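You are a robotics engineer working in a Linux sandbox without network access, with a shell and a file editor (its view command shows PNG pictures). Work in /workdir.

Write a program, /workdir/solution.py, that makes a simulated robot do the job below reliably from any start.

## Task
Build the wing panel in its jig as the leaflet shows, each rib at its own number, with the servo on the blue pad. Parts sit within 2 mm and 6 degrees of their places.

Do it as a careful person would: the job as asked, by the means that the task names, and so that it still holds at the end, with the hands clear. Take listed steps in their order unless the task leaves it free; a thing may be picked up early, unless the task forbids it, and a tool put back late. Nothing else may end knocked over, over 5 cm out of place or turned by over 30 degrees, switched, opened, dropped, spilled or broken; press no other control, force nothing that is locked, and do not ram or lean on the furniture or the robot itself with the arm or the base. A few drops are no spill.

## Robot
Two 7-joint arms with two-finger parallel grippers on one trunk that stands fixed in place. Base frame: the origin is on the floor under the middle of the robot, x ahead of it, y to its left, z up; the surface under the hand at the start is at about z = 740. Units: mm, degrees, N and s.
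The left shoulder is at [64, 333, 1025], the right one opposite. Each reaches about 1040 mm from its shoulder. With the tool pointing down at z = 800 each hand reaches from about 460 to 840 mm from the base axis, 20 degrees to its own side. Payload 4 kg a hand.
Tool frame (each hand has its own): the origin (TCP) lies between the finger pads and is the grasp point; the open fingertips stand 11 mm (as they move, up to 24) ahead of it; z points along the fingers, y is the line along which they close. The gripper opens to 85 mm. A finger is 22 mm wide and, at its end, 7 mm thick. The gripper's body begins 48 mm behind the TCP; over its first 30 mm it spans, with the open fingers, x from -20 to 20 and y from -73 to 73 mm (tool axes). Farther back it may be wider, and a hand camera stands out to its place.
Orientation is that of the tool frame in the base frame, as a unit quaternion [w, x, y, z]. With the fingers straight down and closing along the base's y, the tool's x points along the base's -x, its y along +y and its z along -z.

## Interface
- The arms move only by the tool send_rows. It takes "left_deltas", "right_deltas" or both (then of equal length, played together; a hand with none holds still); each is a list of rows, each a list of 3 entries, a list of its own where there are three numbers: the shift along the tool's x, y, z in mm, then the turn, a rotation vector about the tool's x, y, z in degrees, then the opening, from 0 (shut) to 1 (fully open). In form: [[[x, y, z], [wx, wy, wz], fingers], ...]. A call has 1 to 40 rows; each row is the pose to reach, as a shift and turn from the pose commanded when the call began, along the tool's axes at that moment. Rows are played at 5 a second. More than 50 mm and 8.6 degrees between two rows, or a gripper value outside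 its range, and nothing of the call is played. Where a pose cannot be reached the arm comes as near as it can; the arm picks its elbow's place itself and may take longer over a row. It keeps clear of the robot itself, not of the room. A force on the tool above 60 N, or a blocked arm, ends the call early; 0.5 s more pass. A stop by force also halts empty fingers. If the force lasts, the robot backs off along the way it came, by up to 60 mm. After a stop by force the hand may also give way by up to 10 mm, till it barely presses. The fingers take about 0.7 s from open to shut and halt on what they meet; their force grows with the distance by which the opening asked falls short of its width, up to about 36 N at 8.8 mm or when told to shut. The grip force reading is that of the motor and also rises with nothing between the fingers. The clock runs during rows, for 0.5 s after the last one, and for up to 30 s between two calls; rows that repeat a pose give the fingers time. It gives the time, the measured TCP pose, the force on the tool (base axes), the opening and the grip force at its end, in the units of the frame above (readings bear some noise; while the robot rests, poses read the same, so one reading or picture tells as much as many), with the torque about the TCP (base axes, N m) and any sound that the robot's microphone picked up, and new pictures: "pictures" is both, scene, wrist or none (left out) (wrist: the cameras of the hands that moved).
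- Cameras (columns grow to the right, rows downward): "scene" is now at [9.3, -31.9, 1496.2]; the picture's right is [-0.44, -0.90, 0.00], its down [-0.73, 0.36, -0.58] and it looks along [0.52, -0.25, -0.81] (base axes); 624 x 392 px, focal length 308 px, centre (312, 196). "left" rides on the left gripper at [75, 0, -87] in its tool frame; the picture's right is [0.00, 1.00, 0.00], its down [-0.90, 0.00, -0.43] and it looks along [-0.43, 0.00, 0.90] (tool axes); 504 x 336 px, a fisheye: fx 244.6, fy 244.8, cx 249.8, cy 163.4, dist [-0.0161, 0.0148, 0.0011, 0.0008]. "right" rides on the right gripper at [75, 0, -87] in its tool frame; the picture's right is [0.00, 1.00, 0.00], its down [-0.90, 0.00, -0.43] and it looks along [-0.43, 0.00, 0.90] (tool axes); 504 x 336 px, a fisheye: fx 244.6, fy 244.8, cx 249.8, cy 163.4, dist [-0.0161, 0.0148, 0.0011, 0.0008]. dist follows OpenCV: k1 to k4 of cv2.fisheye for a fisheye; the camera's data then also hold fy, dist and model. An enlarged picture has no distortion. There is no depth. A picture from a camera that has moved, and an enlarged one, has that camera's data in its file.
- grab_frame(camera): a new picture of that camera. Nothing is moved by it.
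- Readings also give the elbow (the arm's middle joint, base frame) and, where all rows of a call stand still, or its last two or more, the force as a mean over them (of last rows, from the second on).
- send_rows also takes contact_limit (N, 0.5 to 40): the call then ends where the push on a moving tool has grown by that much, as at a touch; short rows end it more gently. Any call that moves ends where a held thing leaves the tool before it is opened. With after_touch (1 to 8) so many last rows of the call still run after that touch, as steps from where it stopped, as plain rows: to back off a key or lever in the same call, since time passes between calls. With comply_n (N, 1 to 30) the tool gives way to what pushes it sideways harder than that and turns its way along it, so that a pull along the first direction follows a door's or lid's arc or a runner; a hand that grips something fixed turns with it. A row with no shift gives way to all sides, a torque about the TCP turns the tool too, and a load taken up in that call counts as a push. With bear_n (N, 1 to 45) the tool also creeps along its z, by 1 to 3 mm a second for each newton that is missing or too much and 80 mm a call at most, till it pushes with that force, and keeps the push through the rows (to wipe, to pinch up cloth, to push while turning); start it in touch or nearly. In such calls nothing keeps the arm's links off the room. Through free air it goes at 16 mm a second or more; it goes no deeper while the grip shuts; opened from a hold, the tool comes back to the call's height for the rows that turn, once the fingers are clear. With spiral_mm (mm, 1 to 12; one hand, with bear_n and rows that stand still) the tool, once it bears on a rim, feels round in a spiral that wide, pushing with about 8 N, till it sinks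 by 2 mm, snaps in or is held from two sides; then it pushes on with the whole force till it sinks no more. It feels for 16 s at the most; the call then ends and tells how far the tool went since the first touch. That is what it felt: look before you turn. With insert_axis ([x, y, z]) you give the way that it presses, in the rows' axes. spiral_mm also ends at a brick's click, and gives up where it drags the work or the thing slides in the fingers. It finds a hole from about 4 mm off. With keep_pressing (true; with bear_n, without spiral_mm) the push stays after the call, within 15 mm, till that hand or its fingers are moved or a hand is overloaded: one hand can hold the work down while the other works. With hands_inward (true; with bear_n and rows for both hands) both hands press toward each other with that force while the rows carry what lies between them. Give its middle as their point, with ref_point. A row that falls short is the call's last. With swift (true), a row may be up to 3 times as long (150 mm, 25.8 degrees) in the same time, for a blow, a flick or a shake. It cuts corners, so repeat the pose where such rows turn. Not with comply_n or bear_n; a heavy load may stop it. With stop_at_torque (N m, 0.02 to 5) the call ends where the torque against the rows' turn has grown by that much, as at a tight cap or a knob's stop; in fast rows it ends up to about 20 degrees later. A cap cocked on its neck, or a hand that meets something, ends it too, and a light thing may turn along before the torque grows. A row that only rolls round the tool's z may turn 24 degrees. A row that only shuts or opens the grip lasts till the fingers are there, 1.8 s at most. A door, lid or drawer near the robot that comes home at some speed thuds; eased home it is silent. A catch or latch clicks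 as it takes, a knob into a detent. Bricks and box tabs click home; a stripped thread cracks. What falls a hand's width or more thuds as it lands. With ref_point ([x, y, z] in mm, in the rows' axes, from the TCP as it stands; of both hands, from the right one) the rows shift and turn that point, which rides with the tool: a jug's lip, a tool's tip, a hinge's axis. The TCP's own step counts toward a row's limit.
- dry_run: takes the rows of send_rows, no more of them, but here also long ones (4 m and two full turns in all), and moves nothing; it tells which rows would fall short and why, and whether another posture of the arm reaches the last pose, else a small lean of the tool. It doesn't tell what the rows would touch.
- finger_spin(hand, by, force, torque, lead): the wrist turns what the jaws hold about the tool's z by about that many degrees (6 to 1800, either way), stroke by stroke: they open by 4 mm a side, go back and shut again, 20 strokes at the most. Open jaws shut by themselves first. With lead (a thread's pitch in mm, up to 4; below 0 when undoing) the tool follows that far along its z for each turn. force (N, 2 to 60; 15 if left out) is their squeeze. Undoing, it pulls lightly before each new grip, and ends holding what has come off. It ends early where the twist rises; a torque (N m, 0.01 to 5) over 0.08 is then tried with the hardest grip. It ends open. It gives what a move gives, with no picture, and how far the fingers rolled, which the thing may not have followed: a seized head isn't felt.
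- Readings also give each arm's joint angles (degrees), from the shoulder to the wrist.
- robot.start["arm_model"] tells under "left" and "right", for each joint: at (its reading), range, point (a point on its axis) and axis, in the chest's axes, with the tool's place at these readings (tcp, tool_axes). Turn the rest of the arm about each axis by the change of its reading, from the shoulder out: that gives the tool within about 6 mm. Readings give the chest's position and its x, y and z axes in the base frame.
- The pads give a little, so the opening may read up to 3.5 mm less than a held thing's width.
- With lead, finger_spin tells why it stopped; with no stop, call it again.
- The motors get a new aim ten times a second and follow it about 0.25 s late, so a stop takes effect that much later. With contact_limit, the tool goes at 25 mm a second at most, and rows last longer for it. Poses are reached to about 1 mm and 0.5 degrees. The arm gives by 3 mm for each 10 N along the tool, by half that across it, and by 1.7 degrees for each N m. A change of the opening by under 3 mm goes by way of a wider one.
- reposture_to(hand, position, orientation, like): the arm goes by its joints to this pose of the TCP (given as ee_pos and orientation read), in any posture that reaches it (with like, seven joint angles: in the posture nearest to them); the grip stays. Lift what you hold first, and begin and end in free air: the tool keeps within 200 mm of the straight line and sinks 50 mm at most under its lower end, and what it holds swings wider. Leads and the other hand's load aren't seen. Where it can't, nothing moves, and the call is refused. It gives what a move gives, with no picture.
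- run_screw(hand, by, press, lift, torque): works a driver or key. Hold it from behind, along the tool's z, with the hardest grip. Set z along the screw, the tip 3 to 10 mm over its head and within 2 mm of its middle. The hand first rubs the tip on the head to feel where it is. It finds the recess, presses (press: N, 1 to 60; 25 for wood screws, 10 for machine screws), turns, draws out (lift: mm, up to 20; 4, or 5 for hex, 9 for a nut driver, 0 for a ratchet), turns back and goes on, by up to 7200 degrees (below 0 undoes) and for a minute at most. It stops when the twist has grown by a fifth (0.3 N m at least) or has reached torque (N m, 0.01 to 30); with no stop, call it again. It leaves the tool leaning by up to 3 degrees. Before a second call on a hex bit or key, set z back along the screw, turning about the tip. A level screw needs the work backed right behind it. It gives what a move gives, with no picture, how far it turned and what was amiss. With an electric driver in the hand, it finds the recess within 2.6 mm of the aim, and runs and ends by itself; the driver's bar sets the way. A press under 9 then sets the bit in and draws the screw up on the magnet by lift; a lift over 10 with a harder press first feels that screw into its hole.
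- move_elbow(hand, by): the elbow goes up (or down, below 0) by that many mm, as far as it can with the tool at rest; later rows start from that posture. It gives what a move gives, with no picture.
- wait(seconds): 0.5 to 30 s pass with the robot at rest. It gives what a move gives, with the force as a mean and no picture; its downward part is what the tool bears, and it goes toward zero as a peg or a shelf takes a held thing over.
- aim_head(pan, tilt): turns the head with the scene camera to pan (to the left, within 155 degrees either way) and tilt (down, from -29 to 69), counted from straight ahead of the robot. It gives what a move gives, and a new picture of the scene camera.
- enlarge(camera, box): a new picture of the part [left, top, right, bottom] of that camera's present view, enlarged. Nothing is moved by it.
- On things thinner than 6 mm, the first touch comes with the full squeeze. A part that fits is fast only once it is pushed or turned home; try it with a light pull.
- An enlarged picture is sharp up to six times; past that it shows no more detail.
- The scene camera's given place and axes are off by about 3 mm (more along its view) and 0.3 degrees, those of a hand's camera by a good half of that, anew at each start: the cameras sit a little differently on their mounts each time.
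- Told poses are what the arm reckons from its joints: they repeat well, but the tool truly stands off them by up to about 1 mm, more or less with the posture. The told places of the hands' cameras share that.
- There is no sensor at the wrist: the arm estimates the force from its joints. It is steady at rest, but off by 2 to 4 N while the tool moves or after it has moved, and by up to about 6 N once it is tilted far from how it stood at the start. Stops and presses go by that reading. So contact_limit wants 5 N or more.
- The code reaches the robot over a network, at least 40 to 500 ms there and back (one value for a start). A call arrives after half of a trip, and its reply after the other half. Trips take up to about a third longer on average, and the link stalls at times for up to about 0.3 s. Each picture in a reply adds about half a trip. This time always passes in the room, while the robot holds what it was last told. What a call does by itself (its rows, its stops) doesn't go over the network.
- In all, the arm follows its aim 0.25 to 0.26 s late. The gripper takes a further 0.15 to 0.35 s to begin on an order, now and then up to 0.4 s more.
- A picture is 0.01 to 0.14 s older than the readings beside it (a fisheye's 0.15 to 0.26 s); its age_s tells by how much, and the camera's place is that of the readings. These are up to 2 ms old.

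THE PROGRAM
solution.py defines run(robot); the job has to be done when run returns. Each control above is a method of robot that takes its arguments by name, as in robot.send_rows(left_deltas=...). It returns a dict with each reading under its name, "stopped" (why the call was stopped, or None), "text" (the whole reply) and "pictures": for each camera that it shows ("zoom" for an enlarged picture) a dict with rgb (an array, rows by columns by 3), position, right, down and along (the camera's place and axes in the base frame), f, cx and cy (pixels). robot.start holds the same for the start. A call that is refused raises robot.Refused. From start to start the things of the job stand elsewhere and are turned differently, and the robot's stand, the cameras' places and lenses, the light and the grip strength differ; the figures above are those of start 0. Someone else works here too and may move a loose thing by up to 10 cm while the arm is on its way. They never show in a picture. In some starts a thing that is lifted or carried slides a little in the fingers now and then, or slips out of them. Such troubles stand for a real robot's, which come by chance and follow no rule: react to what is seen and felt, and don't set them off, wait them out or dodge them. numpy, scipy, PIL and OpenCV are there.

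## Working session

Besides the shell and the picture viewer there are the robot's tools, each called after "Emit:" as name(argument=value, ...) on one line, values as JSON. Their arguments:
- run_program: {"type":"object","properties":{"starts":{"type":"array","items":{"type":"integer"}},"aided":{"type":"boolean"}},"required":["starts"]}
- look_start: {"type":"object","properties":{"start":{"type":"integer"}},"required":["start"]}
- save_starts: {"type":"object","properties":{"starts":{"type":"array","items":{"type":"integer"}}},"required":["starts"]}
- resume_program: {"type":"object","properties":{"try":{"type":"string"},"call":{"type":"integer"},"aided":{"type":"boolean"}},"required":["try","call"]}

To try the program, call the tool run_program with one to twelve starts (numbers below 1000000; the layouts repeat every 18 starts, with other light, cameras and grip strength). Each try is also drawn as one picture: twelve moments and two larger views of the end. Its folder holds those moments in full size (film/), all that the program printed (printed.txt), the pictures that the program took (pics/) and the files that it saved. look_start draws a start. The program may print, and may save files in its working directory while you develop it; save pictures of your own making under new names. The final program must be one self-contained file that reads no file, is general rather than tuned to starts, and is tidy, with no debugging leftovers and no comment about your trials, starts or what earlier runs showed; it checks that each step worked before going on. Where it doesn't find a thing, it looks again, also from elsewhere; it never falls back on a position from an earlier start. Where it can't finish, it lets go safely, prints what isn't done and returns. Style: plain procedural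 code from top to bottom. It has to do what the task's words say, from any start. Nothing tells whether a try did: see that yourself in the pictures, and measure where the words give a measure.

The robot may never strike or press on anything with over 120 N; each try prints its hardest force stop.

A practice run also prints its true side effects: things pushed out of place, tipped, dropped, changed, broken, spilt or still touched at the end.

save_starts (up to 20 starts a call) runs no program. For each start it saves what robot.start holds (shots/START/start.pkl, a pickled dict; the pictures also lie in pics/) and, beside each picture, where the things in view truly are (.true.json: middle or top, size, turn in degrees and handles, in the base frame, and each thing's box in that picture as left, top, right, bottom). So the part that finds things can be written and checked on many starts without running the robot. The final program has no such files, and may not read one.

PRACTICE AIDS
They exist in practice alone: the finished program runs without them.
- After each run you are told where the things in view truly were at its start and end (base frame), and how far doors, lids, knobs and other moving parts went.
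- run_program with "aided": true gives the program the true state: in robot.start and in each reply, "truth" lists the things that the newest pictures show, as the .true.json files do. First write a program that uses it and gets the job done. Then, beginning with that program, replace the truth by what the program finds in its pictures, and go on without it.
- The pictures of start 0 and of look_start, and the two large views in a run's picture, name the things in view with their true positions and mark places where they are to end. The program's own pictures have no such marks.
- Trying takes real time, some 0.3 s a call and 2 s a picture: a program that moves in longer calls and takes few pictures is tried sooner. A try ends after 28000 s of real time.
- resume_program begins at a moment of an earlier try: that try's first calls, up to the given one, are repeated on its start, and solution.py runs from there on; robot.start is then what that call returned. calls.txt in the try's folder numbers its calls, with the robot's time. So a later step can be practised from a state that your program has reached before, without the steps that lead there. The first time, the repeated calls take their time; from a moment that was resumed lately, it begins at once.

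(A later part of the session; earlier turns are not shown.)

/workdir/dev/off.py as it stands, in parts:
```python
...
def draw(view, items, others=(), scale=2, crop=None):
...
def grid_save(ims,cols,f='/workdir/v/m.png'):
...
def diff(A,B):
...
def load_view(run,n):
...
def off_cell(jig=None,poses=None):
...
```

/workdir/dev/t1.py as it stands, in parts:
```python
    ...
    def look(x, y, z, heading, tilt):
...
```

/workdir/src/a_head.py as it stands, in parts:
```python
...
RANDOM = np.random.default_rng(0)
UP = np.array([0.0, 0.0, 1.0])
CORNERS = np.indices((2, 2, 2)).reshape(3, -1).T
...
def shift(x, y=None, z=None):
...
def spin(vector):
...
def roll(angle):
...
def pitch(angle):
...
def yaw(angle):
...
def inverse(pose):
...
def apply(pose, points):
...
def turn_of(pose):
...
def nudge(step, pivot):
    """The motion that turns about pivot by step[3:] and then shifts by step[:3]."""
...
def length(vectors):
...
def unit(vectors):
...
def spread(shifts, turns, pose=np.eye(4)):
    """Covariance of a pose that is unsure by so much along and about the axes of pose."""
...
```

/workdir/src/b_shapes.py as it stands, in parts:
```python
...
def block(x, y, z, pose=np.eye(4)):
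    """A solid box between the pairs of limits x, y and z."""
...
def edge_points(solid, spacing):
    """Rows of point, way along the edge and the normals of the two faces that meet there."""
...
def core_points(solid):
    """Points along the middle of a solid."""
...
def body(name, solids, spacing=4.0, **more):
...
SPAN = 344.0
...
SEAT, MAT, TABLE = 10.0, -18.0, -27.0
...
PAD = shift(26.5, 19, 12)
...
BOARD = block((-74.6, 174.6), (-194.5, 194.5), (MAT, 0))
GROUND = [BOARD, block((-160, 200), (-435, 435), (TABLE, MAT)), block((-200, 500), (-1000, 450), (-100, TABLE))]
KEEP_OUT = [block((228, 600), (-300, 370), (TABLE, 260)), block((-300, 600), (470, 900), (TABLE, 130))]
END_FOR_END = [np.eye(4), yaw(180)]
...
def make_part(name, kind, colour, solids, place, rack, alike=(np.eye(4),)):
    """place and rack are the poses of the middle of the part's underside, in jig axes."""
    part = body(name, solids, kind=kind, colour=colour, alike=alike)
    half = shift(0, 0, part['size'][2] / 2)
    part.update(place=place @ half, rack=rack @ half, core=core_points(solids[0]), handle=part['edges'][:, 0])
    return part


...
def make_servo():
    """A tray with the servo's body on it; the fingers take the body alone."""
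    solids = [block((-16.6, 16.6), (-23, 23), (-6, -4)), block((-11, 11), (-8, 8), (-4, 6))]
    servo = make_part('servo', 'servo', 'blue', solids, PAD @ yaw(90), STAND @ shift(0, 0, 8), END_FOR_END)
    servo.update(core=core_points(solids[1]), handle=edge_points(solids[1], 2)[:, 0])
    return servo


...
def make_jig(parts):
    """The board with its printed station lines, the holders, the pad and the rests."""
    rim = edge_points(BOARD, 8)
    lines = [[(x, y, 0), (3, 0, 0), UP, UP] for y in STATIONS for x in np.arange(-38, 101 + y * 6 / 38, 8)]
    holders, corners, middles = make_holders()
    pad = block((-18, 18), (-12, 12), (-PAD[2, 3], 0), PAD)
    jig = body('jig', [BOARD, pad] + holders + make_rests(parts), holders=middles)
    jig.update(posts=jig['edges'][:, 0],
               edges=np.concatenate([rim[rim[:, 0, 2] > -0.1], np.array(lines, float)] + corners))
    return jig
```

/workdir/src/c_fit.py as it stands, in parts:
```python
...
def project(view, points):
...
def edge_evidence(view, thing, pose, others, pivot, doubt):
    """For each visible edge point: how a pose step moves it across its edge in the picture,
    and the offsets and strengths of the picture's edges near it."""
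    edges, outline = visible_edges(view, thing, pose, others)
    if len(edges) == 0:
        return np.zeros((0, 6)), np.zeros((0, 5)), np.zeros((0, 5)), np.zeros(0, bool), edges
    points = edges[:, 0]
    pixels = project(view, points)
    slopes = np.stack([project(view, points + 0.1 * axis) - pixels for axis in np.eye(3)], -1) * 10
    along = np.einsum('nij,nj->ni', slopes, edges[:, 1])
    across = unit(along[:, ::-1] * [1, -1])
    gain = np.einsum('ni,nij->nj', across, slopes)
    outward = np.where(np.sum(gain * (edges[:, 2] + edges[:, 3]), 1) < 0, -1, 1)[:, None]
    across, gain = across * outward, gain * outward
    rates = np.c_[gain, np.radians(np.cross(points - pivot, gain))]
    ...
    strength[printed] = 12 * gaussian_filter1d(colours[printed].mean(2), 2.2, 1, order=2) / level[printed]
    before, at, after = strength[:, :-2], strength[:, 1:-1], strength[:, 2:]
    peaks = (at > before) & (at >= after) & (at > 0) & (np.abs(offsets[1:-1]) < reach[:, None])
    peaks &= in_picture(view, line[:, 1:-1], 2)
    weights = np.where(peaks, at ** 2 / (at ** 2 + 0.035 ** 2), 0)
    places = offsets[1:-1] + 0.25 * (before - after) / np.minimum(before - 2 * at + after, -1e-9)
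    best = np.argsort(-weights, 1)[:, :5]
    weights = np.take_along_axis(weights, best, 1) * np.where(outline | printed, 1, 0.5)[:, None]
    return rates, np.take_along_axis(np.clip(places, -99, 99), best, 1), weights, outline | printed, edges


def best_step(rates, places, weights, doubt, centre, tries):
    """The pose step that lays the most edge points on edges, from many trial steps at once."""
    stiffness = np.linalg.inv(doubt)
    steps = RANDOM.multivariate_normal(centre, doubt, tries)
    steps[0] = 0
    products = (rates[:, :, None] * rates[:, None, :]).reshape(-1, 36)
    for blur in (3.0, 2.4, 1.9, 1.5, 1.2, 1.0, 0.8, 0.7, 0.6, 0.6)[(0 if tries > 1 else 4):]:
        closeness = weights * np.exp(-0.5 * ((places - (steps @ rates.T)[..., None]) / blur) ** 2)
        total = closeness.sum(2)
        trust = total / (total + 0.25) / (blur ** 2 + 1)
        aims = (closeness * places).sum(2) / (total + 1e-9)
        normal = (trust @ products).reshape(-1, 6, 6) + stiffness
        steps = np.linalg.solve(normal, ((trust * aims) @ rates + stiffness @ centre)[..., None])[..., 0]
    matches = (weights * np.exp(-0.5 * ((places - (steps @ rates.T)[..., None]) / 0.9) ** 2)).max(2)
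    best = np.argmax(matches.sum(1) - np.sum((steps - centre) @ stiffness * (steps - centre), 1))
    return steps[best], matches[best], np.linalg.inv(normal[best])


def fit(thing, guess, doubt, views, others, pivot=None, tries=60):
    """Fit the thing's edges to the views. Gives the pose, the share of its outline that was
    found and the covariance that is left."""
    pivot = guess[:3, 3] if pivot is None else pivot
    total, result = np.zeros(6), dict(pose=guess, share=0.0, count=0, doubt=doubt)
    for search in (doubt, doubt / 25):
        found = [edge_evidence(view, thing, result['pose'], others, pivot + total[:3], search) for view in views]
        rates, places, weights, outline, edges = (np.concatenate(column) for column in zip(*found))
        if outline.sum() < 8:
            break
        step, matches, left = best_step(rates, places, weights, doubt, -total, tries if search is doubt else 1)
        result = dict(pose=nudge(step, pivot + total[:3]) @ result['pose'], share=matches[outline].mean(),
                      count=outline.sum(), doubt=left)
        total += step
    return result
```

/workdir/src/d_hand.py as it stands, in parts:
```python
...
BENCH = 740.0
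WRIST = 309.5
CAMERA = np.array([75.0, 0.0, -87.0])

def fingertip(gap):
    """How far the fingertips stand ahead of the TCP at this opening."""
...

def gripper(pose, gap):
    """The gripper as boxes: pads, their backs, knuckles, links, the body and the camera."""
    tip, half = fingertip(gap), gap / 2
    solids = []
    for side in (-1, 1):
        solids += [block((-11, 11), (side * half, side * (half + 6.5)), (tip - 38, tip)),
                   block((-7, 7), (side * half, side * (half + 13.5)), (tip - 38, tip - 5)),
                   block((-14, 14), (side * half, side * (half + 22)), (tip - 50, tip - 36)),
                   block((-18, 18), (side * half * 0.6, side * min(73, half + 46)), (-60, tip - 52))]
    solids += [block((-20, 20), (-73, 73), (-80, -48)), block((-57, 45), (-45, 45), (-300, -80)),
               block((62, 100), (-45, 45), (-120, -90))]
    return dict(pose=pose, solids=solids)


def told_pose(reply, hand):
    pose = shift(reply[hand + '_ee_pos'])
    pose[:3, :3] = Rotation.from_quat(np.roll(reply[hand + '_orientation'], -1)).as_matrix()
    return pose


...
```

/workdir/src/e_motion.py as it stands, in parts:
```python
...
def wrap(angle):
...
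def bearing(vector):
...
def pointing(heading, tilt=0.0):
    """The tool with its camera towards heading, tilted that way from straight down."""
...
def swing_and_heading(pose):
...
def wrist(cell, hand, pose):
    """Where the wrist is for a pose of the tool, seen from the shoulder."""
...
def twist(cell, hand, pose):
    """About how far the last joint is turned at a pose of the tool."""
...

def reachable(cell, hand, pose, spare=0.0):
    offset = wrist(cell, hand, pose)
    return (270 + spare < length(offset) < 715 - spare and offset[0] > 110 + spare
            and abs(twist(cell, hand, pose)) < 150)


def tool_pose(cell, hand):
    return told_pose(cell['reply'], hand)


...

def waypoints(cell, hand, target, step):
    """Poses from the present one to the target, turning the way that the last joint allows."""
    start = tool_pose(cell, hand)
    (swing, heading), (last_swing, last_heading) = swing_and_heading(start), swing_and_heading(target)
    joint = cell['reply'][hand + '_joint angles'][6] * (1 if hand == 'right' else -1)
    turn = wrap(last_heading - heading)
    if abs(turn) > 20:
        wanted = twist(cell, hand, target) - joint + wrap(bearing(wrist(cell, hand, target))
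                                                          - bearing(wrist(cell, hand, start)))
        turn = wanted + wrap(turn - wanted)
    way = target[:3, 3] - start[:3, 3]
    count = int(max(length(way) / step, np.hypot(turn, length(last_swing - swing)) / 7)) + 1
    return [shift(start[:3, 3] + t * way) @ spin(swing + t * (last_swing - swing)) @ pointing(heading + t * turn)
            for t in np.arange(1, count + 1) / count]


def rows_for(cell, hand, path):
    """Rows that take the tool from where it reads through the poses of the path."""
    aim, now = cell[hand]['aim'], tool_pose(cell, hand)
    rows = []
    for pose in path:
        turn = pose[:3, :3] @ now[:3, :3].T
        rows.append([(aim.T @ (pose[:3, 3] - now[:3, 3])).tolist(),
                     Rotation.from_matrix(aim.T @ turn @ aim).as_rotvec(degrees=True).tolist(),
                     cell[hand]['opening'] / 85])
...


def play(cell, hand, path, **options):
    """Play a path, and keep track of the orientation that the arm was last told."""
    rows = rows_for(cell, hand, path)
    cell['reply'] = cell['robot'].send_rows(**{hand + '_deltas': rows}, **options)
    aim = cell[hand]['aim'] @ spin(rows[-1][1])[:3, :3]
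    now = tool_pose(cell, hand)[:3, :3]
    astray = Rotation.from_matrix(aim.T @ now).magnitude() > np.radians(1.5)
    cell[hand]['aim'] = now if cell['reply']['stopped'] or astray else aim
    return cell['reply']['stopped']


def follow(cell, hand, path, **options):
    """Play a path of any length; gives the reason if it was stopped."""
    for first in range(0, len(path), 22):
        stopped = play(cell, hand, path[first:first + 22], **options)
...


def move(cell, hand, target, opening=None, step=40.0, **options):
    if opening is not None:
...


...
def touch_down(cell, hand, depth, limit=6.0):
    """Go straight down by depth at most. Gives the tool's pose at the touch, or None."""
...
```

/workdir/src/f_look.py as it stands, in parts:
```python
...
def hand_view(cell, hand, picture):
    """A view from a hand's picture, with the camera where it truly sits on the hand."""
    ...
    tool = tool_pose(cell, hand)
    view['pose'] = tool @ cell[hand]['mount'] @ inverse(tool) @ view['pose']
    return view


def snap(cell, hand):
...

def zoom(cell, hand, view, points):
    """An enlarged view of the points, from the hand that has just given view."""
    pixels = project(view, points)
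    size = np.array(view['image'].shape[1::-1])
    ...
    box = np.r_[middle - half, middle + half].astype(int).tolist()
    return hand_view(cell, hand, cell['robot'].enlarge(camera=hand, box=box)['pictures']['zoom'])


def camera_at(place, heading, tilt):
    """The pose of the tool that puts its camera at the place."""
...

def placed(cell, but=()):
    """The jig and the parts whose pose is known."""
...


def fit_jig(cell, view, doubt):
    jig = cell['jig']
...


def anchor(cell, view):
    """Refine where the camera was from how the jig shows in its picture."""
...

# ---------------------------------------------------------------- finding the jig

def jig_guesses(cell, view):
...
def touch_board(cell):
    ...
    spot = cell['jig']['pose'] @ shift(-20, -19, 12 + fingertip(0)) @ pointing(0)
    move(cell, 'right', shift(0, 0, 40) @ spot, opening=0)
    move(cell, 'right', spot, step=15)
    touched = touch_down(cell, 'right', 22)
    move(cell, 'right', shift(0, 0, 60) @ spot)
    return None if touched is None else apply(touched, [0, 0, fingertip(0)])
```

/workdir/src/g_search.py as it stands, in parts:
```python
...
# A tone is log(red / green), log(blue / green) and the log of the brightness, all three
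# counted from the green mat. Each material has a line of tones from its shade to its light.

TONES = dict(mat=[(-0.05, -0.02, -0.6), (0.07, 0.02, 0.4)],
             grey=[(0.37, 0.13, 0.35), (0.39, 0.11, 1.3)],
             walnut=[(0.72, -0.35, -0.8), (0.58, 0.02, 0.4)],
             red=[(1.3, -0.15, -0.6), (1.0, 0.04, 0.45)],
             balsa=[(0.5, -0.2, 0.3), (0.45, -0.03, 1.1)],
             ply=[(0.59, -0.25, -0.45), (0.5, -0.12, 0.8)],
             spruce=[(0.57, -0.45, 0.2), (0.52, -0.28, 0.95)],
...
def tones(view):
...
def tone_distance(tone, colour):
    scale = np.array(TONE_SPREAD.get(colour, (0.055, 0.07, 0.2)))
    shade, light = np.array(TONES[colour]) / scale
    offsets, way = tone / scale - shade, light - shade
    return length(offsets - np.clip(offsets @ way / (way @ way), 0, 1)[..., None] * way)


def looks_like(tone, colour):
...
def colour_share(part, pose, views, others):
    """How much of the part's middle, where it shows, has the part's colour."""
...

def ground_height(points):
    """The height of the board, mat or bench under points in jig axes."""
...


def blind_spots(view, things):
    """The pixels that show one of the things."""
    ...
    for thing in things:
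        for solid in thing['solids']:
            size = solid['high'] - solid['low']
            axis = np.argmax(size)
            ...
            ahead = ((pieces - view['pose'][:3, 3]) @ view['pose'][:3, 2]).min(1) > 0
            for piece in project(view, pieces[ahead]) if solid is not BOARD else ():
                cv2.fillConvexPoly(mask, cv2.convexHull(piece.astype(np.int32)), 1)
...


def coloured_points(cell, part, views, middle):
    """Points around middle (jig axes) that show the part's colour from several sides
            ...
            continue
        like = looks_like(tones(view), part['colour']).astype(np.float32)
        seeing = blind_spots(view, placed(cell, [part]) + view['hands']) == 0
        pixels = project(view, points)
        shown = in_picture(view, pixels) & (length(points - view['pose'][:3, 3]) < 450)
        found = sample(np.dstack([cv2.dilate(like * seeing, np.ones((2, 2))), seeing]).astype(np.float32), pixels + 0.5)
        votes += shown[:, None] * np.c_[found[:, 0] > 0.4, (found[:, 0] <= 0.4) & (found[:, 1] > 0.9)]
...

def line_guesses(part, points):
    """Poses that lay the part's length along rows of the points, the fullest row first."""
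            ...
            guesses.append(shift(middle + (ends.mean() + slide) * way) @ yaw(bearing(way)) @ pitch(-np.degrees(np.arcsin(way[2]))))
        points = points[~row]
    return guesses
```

View /workdir/v/m.png

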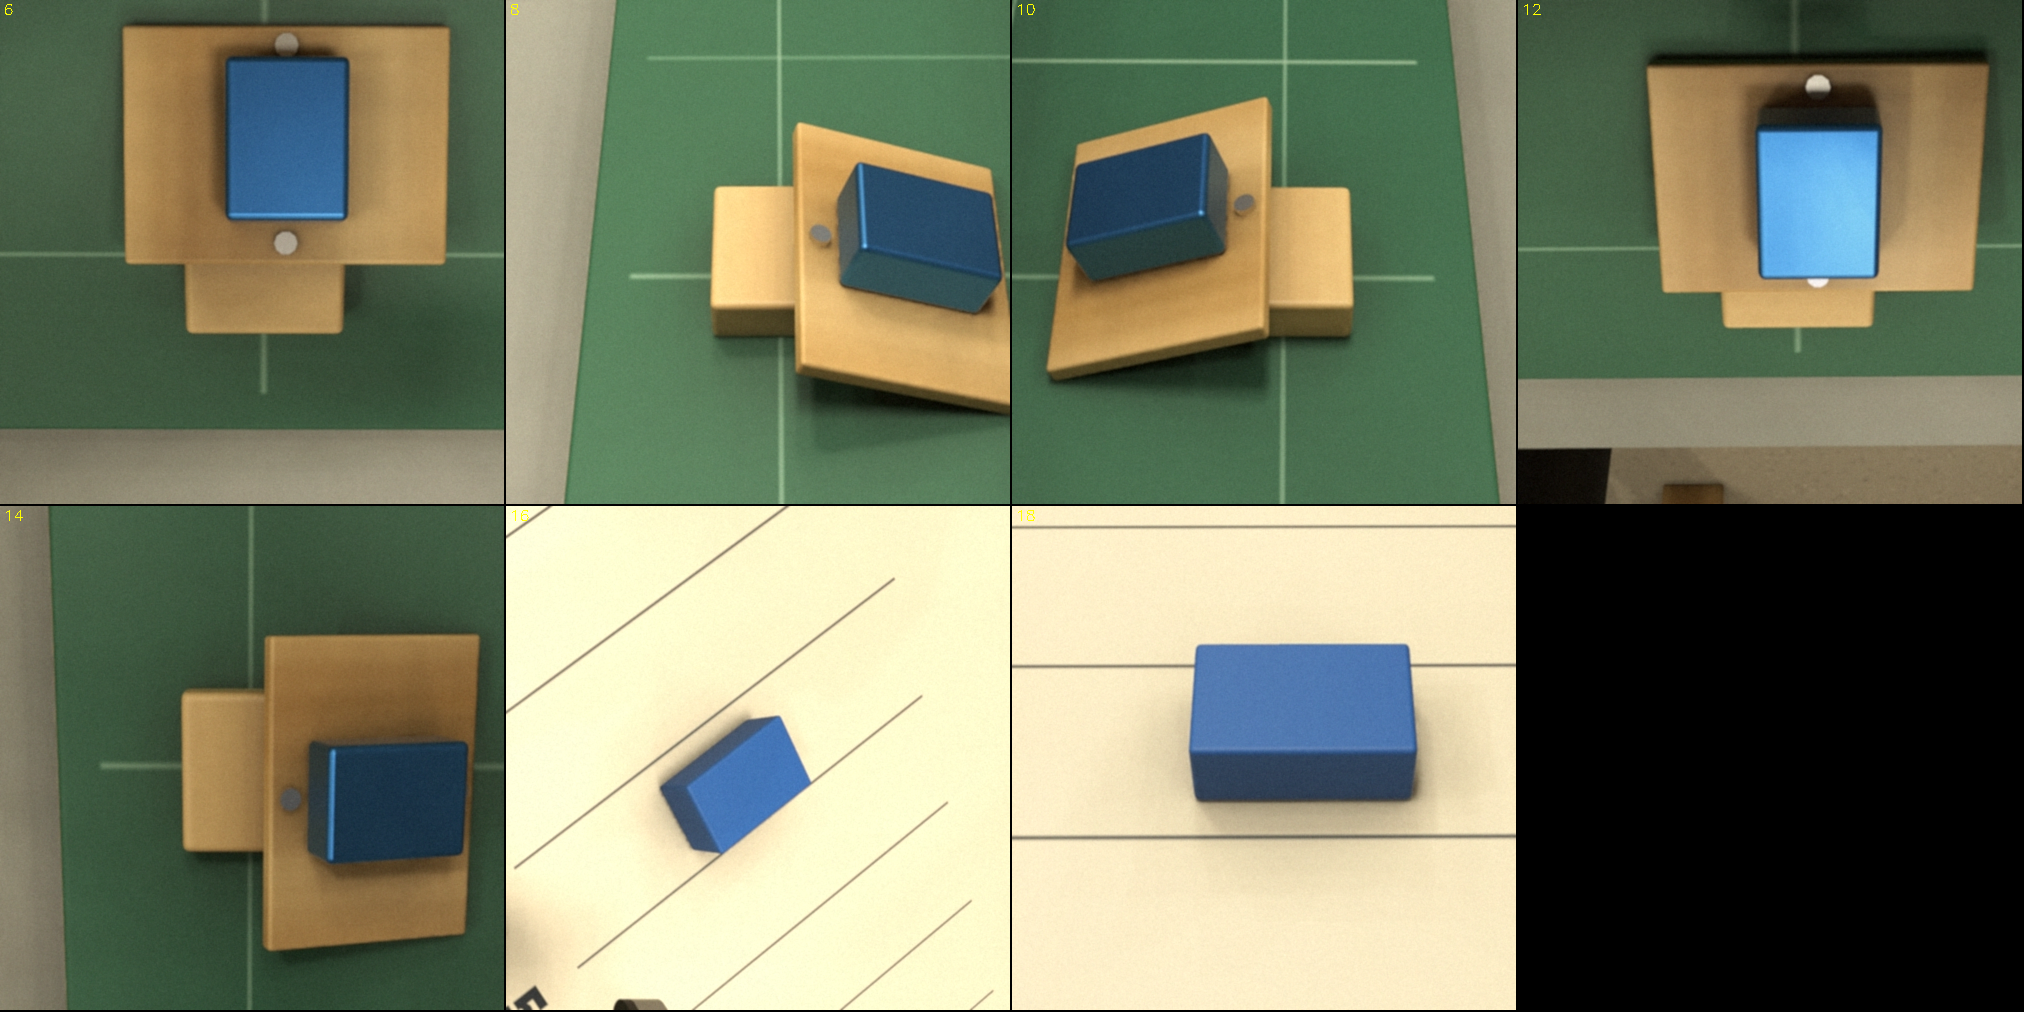

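```bash
cd /workdir; cat > /tmp/sv2.py <<'E'
exec(open('/workdir/dev/off.py').read())
run='012_start4'; J=load_view(run,6)['jig']; cell=off_cell(J)
V=[]
for n in (5,7,9,11,13,15,17):
    f=load_view(run,n); z=load_view(run,n+1); old=f['pose'].copy(); anchor(cell,f); z['pose']=f['pose']@inverse(old)@z['pose']; V.append(z)
def mk(q):
    a,b,t,c,d,h=q
    return body('s',[block((-a,a),(-b,b),(-6,-6+t)),block((-c,c),(-d,d),(-6+t,-6+t+h))],spacing=2)
def solve(make,q,pose,views,steps):
    r=fit(make(q),pose,spread(4,8),views,[],tries=400); pose=r['pose']
    for it in range(3):
        for i in range(len(q)):
            best=[]
            for dv in np.array([-2,-1,-.5,-.2,0,.2,.5,1,2])*steps/(1+it):
                qq=np.array(q,float); qq[i]+=dv
                if qq[i]<0.5: continue
                r=fit(make(qq),pose,spread(.7,1),views,[],tries=8); best.append((r['share'],qq,r['pose']))
            s,q,pose=max(best,key=lambda b:b[0])
        print(s,q,apply(inverse(J),pose[:3,3]),turn_of(inverse(J)@pose))
    return q,pose
q,pose=solve(mk,[16.6,23,2,11,8,10],J@shift(-116,97,-6)@pitch(22),V[:5],1)
ims=[draw(v,[(mk(q),pose,(0,0,255))],scale=1) for v in V[:5]]
pad=lambda q: body('p',[block((-q[0],q[0]),(-q[1],q[1]),(0,q[2]))],spacing=2)
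q2,p2=solve(pad,[18,12,12],J@shift(26.5,19,0),V[5:],1)
ims+=[draw(V[6],[(pad(q2),p2,(0,0,255))],scale=1)]
grid_save([cv2.resize(i,None,fx=.7,fy=.7) for i in ims],3)
E
python3 /tmp/sv2.py
```

```text
0.2969559510014708 [18.6 23.2  2.2 10.8  8.   9. ] [-119.06   96.83   -3.1 ] [-0.07 18.85 -0.23]
0.3185033784107479 [19.6  23.2   2.3  10.55  8.    9.1 ] [-118.04   96.81   -3.53] [-0.05 19.   -0.14]
0.3438616541563998 [20.27 23.13  2.37  9.88  7.93  9.17] [-117.41   96.81   -3.85] [-0.01 18.58 -0.04]
0.7519016125225291 [17.8 12.  12. ] [26.87 18.63  0.29] [ 0.32 -0.27 -0.07]
0.7520039975124364 [17.8 12.  12. ] [26.87 18.62  0.29] [ 0.32 -0.27 -0.07]
0.7530794773227873 [17.87 12.   12.  ] [26.87 18.65  0.25] [ 0.46 -0.3  -0.02]
```

View /workdir/v/m.png

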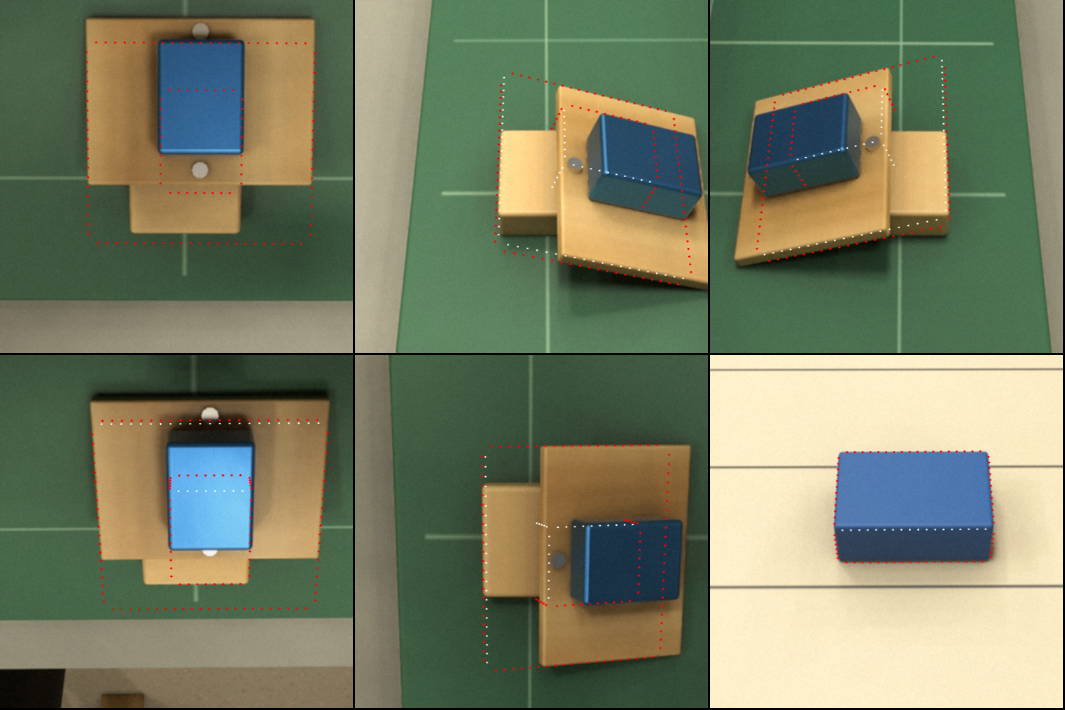

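```bash
cd /workdir; python3 - <<'E'
s=open('/workdir/src/c_fit.py').read()
a=s.index('def fit(thing')
s=s[:a]+'''def reduced(view, pose, doubt):
    """The view at a scale that suits how unsure the pose is."""
    sharpness = view['focal'][0] / length(pose[:3, 3] - view['pose'][:3, 3])
    factor = 2 ** int(np.log2(max(1, sharpness * max(0.45, np.sqrt(np.trace(doubt[:3, :3]) / 3) / 4))))
    if factor > 1 and factor not in view:
        image = cv2.resize(view['image'], None, fx=1 / factor, fy=1 / factor, interpolation=cv2.INTER_AREA)
        view[factor] = dict(image=image, focal=view['focal'] / factor, centre=view['centre'] / factor)
    return {**view, **view.get(factor, {})}


def fit(thing, guess, doubt, views, others, pivot=None, tries=60):
    """Fit the thing's edges to the views. Gives the pose, the share of its outline that was
    found and the covariance that is left."""
    pivot = guess[:3, 3] if pivot is None else pivot
    total, result = np.zeros(6), dict(pose=guess, share=0.0, count=0, doubt=doubt)
    wide = np.trace(doubt[:3, :3]) > 20
    for narrowing, count in ((1, tries), (12, 12), (100, 1)) if wide else ((1, tries), (25, 1)):
        search = doubt / narrowing
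        found = [edge_evidence(reduced(view, guess, search), thing, result['pose'], others, pivot + total[:3], search)
                 for view in views]
        rates, places, weights, outline, edges = (np.concatenate(column) for column in zip(*found))
        if outline.sum() < 8:
            return dict(result, share=0.0, count=0)
        step, matches, left = best_step(rates, places, weights, doubt, -total, search, count)
        result = dict(pose=nudge(step, pivot + total[:3]) @ result['pose'], share=matches[outline].mean(),
                      count=outline.sum(), doubt=left)
        total += step
    return result
'''
s=s.replace("def best_step(rates, places, weights, doubt, centre, tries):","def best_step(rates, places, weights, doubt, centre, search, tries):").replace("RANDOM.multivariate_normal(centre, doubt, tries)","RANDOM.multivariate_normal(np.zeros(6), search, tries)")
s=s.replace("np.zeros(0, bool), edges\n","np.zeros(0, bool)\n").replace("weights, outline | printed, edges\n","weights, outline | printed\n").replace("rates, places, weights, outline, edges = (np","rates, places, weights, outline = (np")
open('/workdir/src/c_fit.py','w').write(s)
E
sed -i 's/r=fit(make(q),pose,spread(4,8),views,\[\],tries=400)/r=fit(make(q),pose,spread(6,8),views,[],tries=400)/' /tmp/sv2.py; python3 /tmp/sv2.py
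```

```text
0.7438580134219329 [16.8 23.2  2.2 10.5  8.   9. ] [-108.92   96.79   -6.52] [ 0.02 19.55  0.12]
0.7535249755351037 [16.9 23.1  2.3 10.6  8.1  8.9] [-108.93   96.76   -6.58] [ 0.12 19.8   0.1 ]
0.7556476116100529 [16.83 23.17  2.3  10.67  8.17  8.97] [-108.99   96.76   -6.59] [ 0.09 19.36  0.1 ]
0.7837718709297378 [17.8 12.  12.2] [26.88 18.55  0.33] [-0.77  0.27 -0.21]
0.8078609009786013 [17.8 11.9 12.3] [26.88 18.6   0.22] [-0.65  0.3  -0.14]
0.8100909522939698 [17.73 11.9  12.3 ] [26.92 18.6   0.22] [-0.64  0.15 -0.16]
```

View /workdir/v/m.png

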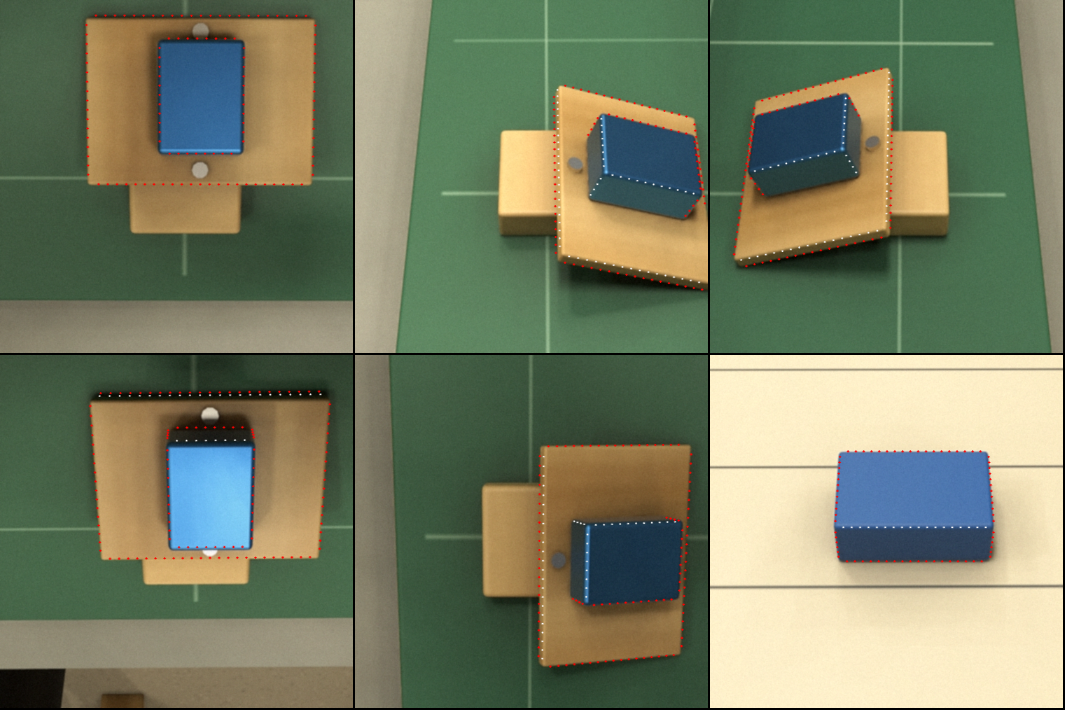

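```bash
cd /workdir; python3 - <<'E'
s=open('/workdir/src/b_shapes.py').read()
s=s.replace("solids = [block((-16.6, 16.6), (-23, 23), (-6, -4)), block((-11, 11), (-8, 8), (-4, 6))]","solids = [block((-16.7, 16.7), (-23.1, 23.1), (-5.65, -3.35)), block((-10.7, 10.7), (-8.1, 8.1), (-3.35, 5.65))]")
s=s.replace("servo.update(core=core_points(solids[1]), handle=edge_points(solids[1], 2)[:, 0])","servo.update(core=core_points(solids[1]), handle=edge_points(solids[1], 2)[:, 0], bite=6.0)")
s=s.replace("part.update(place=place @ half, rack=rack @ half, core=core_points(solids[0]), handle=part['edges'][:, 0])","part.update(place=place @ half, rack=rack @ half, core=core_points(solids[0]),\n                handle=edge_points(solids[0], 2)[:, 0], bite=11.0)")
open('/workdir/src/b_shapes.py','w').write(s)

s=open('/workdir/src/e_motion.py').read()
a=s.index('def reachable'); b=s.index('def tool_pose')
s=s[:a]+'''def reachable(cell, hand, pose):
    offset = wrist(cell, hand, pose)
    span = length(offset)
    if not 255 < span < 716 or offset[0] < 110 or abs(twist(cell, hand, pose)) > 150:
        return False
    droop = np.arccos((span ** 2 + FOREARM ** 2 - UPPER_ARM ** 2) / (2 * span * FOREARM))
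    forearm = np.cos(droop) * offset / span - np.sin(droop) * unit(UP - offset * offset[2] / span ** 2)
    return forearm @ pose[:3, 2] > -0.33


'''+s[b:]
s=s.replace('''def waypoints(cell, hand, target, step):
    """Poses from the present one to the target, turning the way that the last joint allows."""
    start = tool_pose(cell, hand)
''','''def waypoints(cell, hand, target, step, pivot=(0, 0, 0)):
    """Poses that take the pivot (tool axes) straight to its place at the target, turning the
    way that the last joint allows."""
    start = cell[hand]['aim']
''').replace('''    way = target[:3, 3] - start[:3, 3]
    count = int(max(length(way) / step, np.hypot(turn, length(last_swing - swing)) / 7)) + 1
    return [shift(start[:3, 3] + t * way) @ spin(swing + t * (last_swing - swing)) @ pointing(heading + t * turn)
            for t in np.arange(1, count + 1) / count]
''','''    first, last = apply(start, pivot), apply(target, pivot)
    angle = abs(turn) + length(last_swing - swing)
    count = int(max((length(last - first) + np.radians(angle) * length(pivot)) / step, angle / 8)) + 1
    return [shift(first + t * (last - first)) @ spin(swing + t * (last_swing - swing)) @ pointing(heading + t * turn)
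            @ shift(-np.array(pivot)) for t in np.arange(1, count + 1) / count]
''')
a=s.index('def rows_for'); b=s.index('def follow')
s=s[:a]+'''def play(cell, hand, path, **options):
    """Play a path. The aim is the pose that the arm was last told, drawn towards its readings."""
    arm = cell[hand]
    steps = [inverse(arm['aim']) @ pose for pose in path]
    rows = [[step[:3, 3].tolist(), turn_of(step).tolist(), arm['opening'] / 85] for step in steps]
    cell['reply'] = cell['robot'].send_rows(**{hand + '_deltas': rows}, **options)
    error = inverse(path[-1]) @ tool_pose(cell, hand)
    astray = cell['reply']['stopped'] or length(error[:3, 3]) > 1.8 or length(turn_of(error)) > 0.8
    share = 1.0 if astray else 0.3
    arm['aim'] = path[-1] @ shift(share * error[:3, 3]) @ spin(share * turn_of(error))
    return cell['reply']['stopped']


'''+s[b:]
a=s.index('def move(')
s=s[:a]+'''def move(cell, hand, target, opening=None, step=40.0, pivot=(0, 0, 0), **options):
    if opening is not None:
        cell[hand]['opening'] = float(np.clip(opening, 0, 85))
    return follow(cell, hand, waypoints(cell, hand, target, step, pivot) + [target] * 2, **options)


def creep(cell, hand, target, limit=8.0):
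    """Go slowly to the target. Gives the reason if a touch or a slip has ended the move."""
    return follow(cell, hand, waypoints(cell, hand, target, 2.0), contact_limit=limit)


def set_fingers(cell, hand, opening):
    cell[hand]['opening'] = float(np.clip(opening, 0, 85))
    play(cell, hand, [cell[hand]['aim']] * 4)


def raised(pose, height):
    return shift(0, 0, height) @ pose


def travel(cell, hand, target, opening=None):
    """Take an empty hand to the target, above all that stands on the bench."""
    level = cell['jig']['pose'][2, 3] + 95
    now = cell[hand]['aim']
    if length(now[:2, 3] - target[:2, 3]) > 5 or length(turn_of(inverse(now) @ target)) > 5:
        if now[2, 3] < level - 10:
            move(cell, hand, raised(now, level - now[2, 3]))
        if target[2, 3] < level - 10:
            move(cell, hand, raised(target, level - target[2, 3]), opening)
    move(cell, hand, target, opening)


def park_left(cell):
    park = shift(420, 480, 1080) @ pointing(-90, 50)
    now = cell['left']['aim']
    if length(now[:3, 3] - park[:3, 3]) > 20 and length(turn_of(inverse(now) @ park)) > 60:
        move(cell, 'left', shift(park[:3, 3] - now[:3, 3]) @ now)
    if length(turn_of(inverse(now) @ park)) + length(now[:3, 3] - park[:3, 3]) > 20:
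        move(cell, 'left', park, opening=85)


# ---------------------------------------------------------------- keeping clear

def placed(cell, but=()):
    """The jig and the parts whose pose is known."""
    return [cell['jig']] + [part for part in cell['parts'] if part['pose'] is not None
                            and not any(part is other for other in but)]


def obstacle_points(things):
    return np.concatenate([apply(thing['pose'], thing.get('posts', thing['edges'][:, 0])) for thing in things])


def ground_height(points):
    """The height of the board, mat or bench under points in jig axes."""
    height = np.full(points.shape[:-1], -1000.0)
    for solid in GROUND[::-1]:
        over = np.all((points[..., :2] > solid['low'][:2]) & (points[..., :2] < solid['high'][:2]), -1)
        height[over] = solid['high'][2]
    return height


def box_distances(lows, highs, points):
    """Distances from points to boxes, below zero inside."""
    beyond = np.maximum(lows[:, None] - points, points - highs[:, None])
    return length(np.maximum(beyond, 0)) + np.minimum(beyond.max(-1), 0)


def clearance(cell, pose, gap, points):
    """The room between the gripper and the points or the zones to keep out of, and its
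    height above the ground."""
    lows, highs = gripper_boxes(gap)
    local = apply(inverse(pose), points)
    local = local[np.all(np.abs(local - (10, 0, -60)) < (120, 100, 115), 1)]
    corners = (lows[:, None] + CORNERS * (highs - lows)[:, None]).reshape(-1, 3)
    corners = apply(inverse(cell['jig']['pose']) @ pose, corners)
    room = min(box_distances(lows, highs, local).min(initial=99), box_distances(*KEEP_OUT, corners).min())
    return room, np.min(corners[:, 2] - ground_height(corners))
'''
open('/workdir/src/e_motion.py','w').write(s)

s=open('/workdir/src/b_shapes.py').read()
s=s.replace("KEEP_OUT = [block((228, 600), (-300, 370), (TABLE, 260)), block((-300, 600), (470, 900), (TABLE, 130))]","KEEP_OUT = np.array([[(232, -300, TABLE), (-300, 480, TABLE)], [(600, 370, 260), (600, 900, 110)]])")
open('/workdir/src/b_shapes.py','w').write(s)

s=open('/workdir/src/d_hand.py').read()
a=s.index('def gripper('); b=s.index('def told_pose')
s=s[:a]+'''def gripper_boxes(gap):
    """Low and high corners of the pads, their backs, knuckles, links, the body and the camera."""
    tip, half = fingertip(gap), gap / 2
    boxes = [((-20, 20), (-73, 73), (-80, -48)), ((-57, 45), (-45, 45), (-300, -80)), ((62, 100), (-45, 45), (-120, -90))]
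    for side in (-1, 1):
        boxes += [((-11, 11), (side * half, side * (half + 6.5)), (tip - 38, tip)),
                  ((-7, 7), (side * half, side * (half + 13.5)), (tip - 38, tip - 5)),
                  ((-14, 14), (side * half, side * (half + 22)), (tip - 50, tip - 36)),
                  ((-18, 18), (side * half * 0.6, side * min(73, half + 46)), (-60, tip - 52))]
    return np.min(boxes, 2), np.max(boxes, 2)


def gripper(pose, gap):
    return dict(pose=pose, solids=[block(*zip(low, high)) for low, high in zip(*gripper_boxes(gap))])


'''+s[b:]
s=s.replace("WRIST = 309.5\n","UPPER_ARM, FOREARM, WRIST = 420.0, 314.0, 309.5\n")
open('/workdir/src/d_hand.py','w').write(s)

s=open('/workdir/src/f_look.py').read()
a=s.index('def placed('); b=s.index('def fit_jig')
s=s[:a]+s[b:]
s=s.replace('''# ---------------------------------------------------------------- finding the jig
''','''def look(cell, target, slant, along=None, distance=220.0):
    """A view of the target from the right hand. The line of sight leans as nearly as it can
    by slant (x and y, as sines), and the way along is laid across the picture."""
    obstacles = obstacle_points(placed(cell))
    now = swing_and_heading(cell['right']['aim'])[1]
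    options = []
    for heading in range(-180, 180, 15):
        for tilt in (-20, -10, 0, 10, 20, 30, 40, 50, 60):
            sight = pointing(heading, tilt)[:3, :3] @ unit(np.array([-0.3, 0, 0.95]))
            cost = length(sight[:2] - slant) + abs(wrap(heading - now)) / 1500 + abs(tilt) / 600
            cost += 0 if along is None else 0.4 * abs(np.cos(np.radians(heading - bearing(along))))
            options.append((cost, camera_at(target - distance * sight, heading, tilt)))
    for _, pose in sorted(options, key=lambda option: option[0]):
        if reachable(cell, 'right', pose) and min(clearance(cell, pose, 85, obstacles)) > 20:
            travel(cell, 'right', pose, opening=85)
            return [anchor(cell, snap(cell, 'right'))]
    return []


# ---------------------------------------------------------------- finding the jig
''')
s=s.replace('''def zoom(cell, hand, view, points):
    """An enlarged view of the points, from the hand that has just given view."""
''','''def zoom(cell, hand, view, points):
    """An enlarged view of the points, from the hand that has not moved since it gave view."""
''').replace('''    return hand_view(cell, hand, cell['robot'].enlarge(camera=hand, box=box)['pictures']['zoom'])
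''','''    enlarged = hand_view(cell, hand, cell['robot'].enlarge(camera=hand, box=box)['pictures']['zoom'])
    enlarged['pose'] = view['pose'] @ inverse(view['told']) @ enlarged['told']
    return enlarged
''').replace('''    view['pose'] = tool @ cell[hand]['mount'] @ inverse(tool) @ view['pose']
''','''    view.update(told=view['pose'], pose=tool @ cell[hand]['mount'] @ inverse(tool) @ view['pose'])
''')
s=s.replace('''    move(cell, 'right', shift(0, 0, 40) @ spot, opening=0)
    move(cell, 'right', spot, step=15)
    touched = touch_down(cell, 'right', 22)
    move(cell, 'right', shift(0, 0, 60) @ spot)
    return None if touched is None else apply(touched, [0, 0, fingertip(0)])
''','''    travel(cell, 'right', spot, opening=0)
    touched = creep(cell, 'right', raised(spot, -22), limit=6)
    tip = apply(tool_pose(cell, 'right'), [0, 0, fingertip(0)])
    move(cell, 'right', raised(spot, 60))
    return tip if touched else None
''')
open('/workdir/src/f_look.py','w').write(s)

s=open('/workdir/src/g_search.py').read()
a=s.index('def ground_height'); b=s.index('def blind_spots')
s=s[:a]+s[b:]
s=s.replace("""TONES = dict(mat=[(-0.05, -0.02, -0.6), (0.07, 0.02, 0.4)],""","""TONES = dict(mat=[(-0.05, -0.02, -0.6), (0.07, 0.02, 0.4)],""")
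s=s.replace("""             ply=[(0.59, -0.25, -0.45), (0.5, -0.12, 0.8)],""","""             ply=[(0.6, -0.02, 0.25), (0.61, -0.27, -0.55), (0.52, -0.18, 0.3), (0.5, -0.14, 0.9)],""")
s=s.replace("""    shade, light = np.array(TONES[colour]) / scale
    offsets, way = tone / scale - shade, light - shade
    return length(offsets - np.clip(offsets @ way / (way @ way), 0, 1)[..., None] * way)
""","""    line = np.array(TONES[colour]) / scale
    distances = []
    for start, way in zip(line, np.diff(line, axis=0)):
        offsets = tone / scale - start
        distances.append(length(offsets - np.clip(offsets @ way / (way @ way), 0, 1)[..., None] * way))
    return np.min(distances, 0)
""").replace("Each material has a line of tones from its shade to its light.","Each material has a line of tones between its shade and its light.")
s=s.replace("""        for solid in thing['solids']:
            size = solid['high'] - solid['low']""","""        for solid in thing.get('masks', thing['solids']):
            size = solid['high'] - solid['low']""").replace("for piece in project(view, pieces[ahead]) if solid is not BOARD else ():","for piece in project(view, pieces[ahead]):")
s=s.replace("""        like = looks_like(tones(view), part['colour']).astype(np.float32)
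        seeing = blind_spots(view, placed(cell, [part]) + view['hands']) == 0
""","""        seeing = blind_spots(view, placed(cell, [part]) + view['hands']) == 0
        like = (looks_like(tones(view), part['colour']) & (seeing | (part['colour'] == 'blue'))).astype(np.float32)
""").replace("cv2.dilate(like * seeing, np.ones((2, 2)))","cv2.dilate(like, np.ones((2, 2)))")
s=s.replace("""        points = points[~row]
    return guesses
""","""        offsets = (points - middle - np.outer((points - middle) @ way, way)) * (1, 1, 0.3)
        points = points[(length(offsets) > 1.5 * radius) | (np.abs((points - middle) @ way) > span / 2 + 10)]
    return guesses


def blob_guesses(cell, points):
    \"\"\"Upright poses at the thickest cluster of points that is not the pad.\"\"\"
    local = apply(inverse(cell['jig']['pose'] @ PAD), points)
    points = points[np.any(np.abs(local) > (24, 18, 99), 1) | (local[:, 2] > 6)]
    points = points[RANDOM.permutation(len(points))[:1500]]
    if len(points) < 20:
        return []
    near = length(points[:, None] - points) < 16
    return [shift(points[near[np.argmax(near.sum(1))]].mean(0) - 2 * UP)]


def attitudes(part, pose):
    \"\"\"The ways in which the part may lie along a pose.\"\"\"
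    if part['kind'] == 'servo':
        return [pose @ yaw(angle) for angle in range(0, 180, 20)]
    if part['kind'] == 'top':
        return [pose, pose @ roll(45)]
    ends = END_FOR_END[:1] if part['kind'] == 'comb' else END_FOR_END
    angles = (0, 90, 180, 270) if part['kind'] == 'edge' else (0, 40, 90, 180, 270, 320)
    return [pose @ end @ roll(angle) for end in ends for angle in angles]


def best_match(cell, parts, guesses, views, shifts):
    \"\"\"Which of the parts, lying in which way along one of the guesses, matches the views best.\"\"\"
    best = dict(score=0.0)
    for part in parts:
        others = placed(cell, [part])
        turns = (10, 10, 10) if part['kind'] == 'servo' else (12, 1.2 * SPAN / part['size'][0], 1.0)
        for guess in guesses:
            axes = guess.copy()
            for pose in attitudes(part, guess):
                found = fit(part, pose, spread(shifts, turns, axes), views, others)
                corners = apply(inverse(cell['jig']['pose']) @ found['pose'], part['handle'])
                sunk = max(0, np.max(ground_height(corners) - corners[:, 2]) - 1.5)
                score = found['share'] * min(1, found['count'] / 40) - 0.03 * sunk
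                if score > best['score']:
                    score *= 0.6 + 0.4 * min(1, colour_share(part, found['pose'], views, others) / 0.6)
                if score > best['score']:
                    best = dict(found, score=score, part=part)
    return best


def close_views(cell, part, pose):
    \"\"\"Views and enlargements of the part from both sides.\"\"\"
    along, views = pose[:3, 0], []
    across = unit(np.cross(along, UP))
    reach = min(part['size'][0] / 2, 85) + 12
    for side in (-1, 1):
        middle = pose[:3, 3] + side * along * max(0, part['size'][0] / 2 - 60 if part['size'][0] == SPAN else 0)
        slant = 0.5 * across * side - (0.3 * along * side if part['size'][0] == SPAN else 0)
        for view in look(cell, (middle + pose[:3, 3]) / 2, slant[:2], along, 200):
            views += [view, zoom(cell, 'right', view, [middle - reach * along, middle + reach * along])]
    return views


def confirm(cell, part, views, doubt=2.0):
    \"\"\"Refine the pose of a part where the views show it; forget it where they show that it has gone.\"\"\"
    turns = np.degrees(doubt / (part['size'][0] / 2))
    others = placed(cell, [part])
    found = fit(part, part['pose'], spread(doubt, (3, turns, turns), part['pose']), views, others)
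    if found['count'] < 40:
        return False
    there = found['share'] > 0.45 and colour_share(part, found['pose'], views, others) > 0.25
    part['last'], part['pose'] = part['pose'], found['pose'] if there else None
    return there


def look_round(cell, middle):
    \"\"\"Views of a place (jig axes) from four sides; parts that have gone from there are forgotten.\"\"\"
    target, views = apply(cell['jig']['pose'], [*middle, -10]), []
    for slant in ((0.45, 0), (0, 0.45), (-0.35, 0), (0, -0.45)):
        views += look(cell, target, slant, distance=250)
    for part in placed(cell)[1:]:
        if length(part['pose'][:2, 3] - target[:2]) < 170:
            confirm(cell, part, views)
    return views


def search(cell, part, views=()):
    \"\"\"Look for a lost part, first around where it was last and then all over the bench.\"\"\"
    last = np.clip(apply(inverse(cell['jig']['pose']), part['last'][:3, 3])[:2], (-120, -520), (110, 340))
    places = [(20, y) for y in (-500, -300, -100, 100, 320)] + [(-120, y) for y in (-350, -100, 150)] + [(60, -700)]
    views = list(views)
    for middle in [last] + sorted(places, key=lambda place: length(place - last)):
        views += look_round(cell, middle)
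        for _ in range(3):
            points = coloured_points(cell, part, views, middle)
            guesses = blob_guesses(cell, points) if part['kind'] == 'servo' else line_guesses(part, points)
            near = [view for view in views if guesses and length(view['pose'][:3, 3] - guesses[0][:3, 3]) < 380]
            rough = best_match(cell, [part], guesses, near[-5:], (4, 2.5, 3.5)) if near else dict(score=0)
            if rough['score'] < 0.3:
                break
            lost = [other for other in cell['parts'] if other['pose'] is None and other['colour'] == part['colour']]
            close = close_views(cell, part, rough['pose'])
            line = shift(rough['pose'][:3, 3]) @ rough['pose'] @ shift(0, 0, 0)
            line = level_line(rough['pose']) if part['kind'] != 'servo' else rough['pose']
            found = best_match(cell, [part] + [other for other in lost if other is not part], [line], close + near[-2:], (3, 1.5, 2))
            if found['score'] < 0.45:
                break
            found['part']['pose'] = found['pose']
            if found['part'] is part:
                return True
    return False


def level_line(pose):
    \"\"\"The pose along the same line, with its y axis level.\"\"\"
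    return shift(pose[:3, 3]) @ yaw(bearing(pose[:3, 0])) @ pitch(-np.degrees(np.arcsin(pose[2, 0])))
""")
s=s.replace("            line = shift(rough['pose'][:3, 3]) @ rough['pose'] @ shift(0, 0, 0)\n","").replace("            axes = guess.copy()\n","").replace("spread(shifts, turns, axes)","spread(shifts, turns, guess)")
open('/workdir/src/g_search.py','w').write(s)

s=open('/workdir/src/b_shapes.py').read()
s=s.replace("""    jig.update(posts=jig['edges'][:, 0],
""","""    sides = [block((x, x), (-194.5, 194.5), (MAT, 0)) for x in (-74.6, 174.6)]
    sides += [block((-74.6, 174.6), (y, y), (MAT, 0)) for y in (-194.5, 194.5)]
    jig.update(posts=jig['edges'][:, 0], masks=sides + jig['solids'][1:],
""")
open('/workdir/src/b_shapes.py','w').write(s)
E
```

```text
(no output)
```

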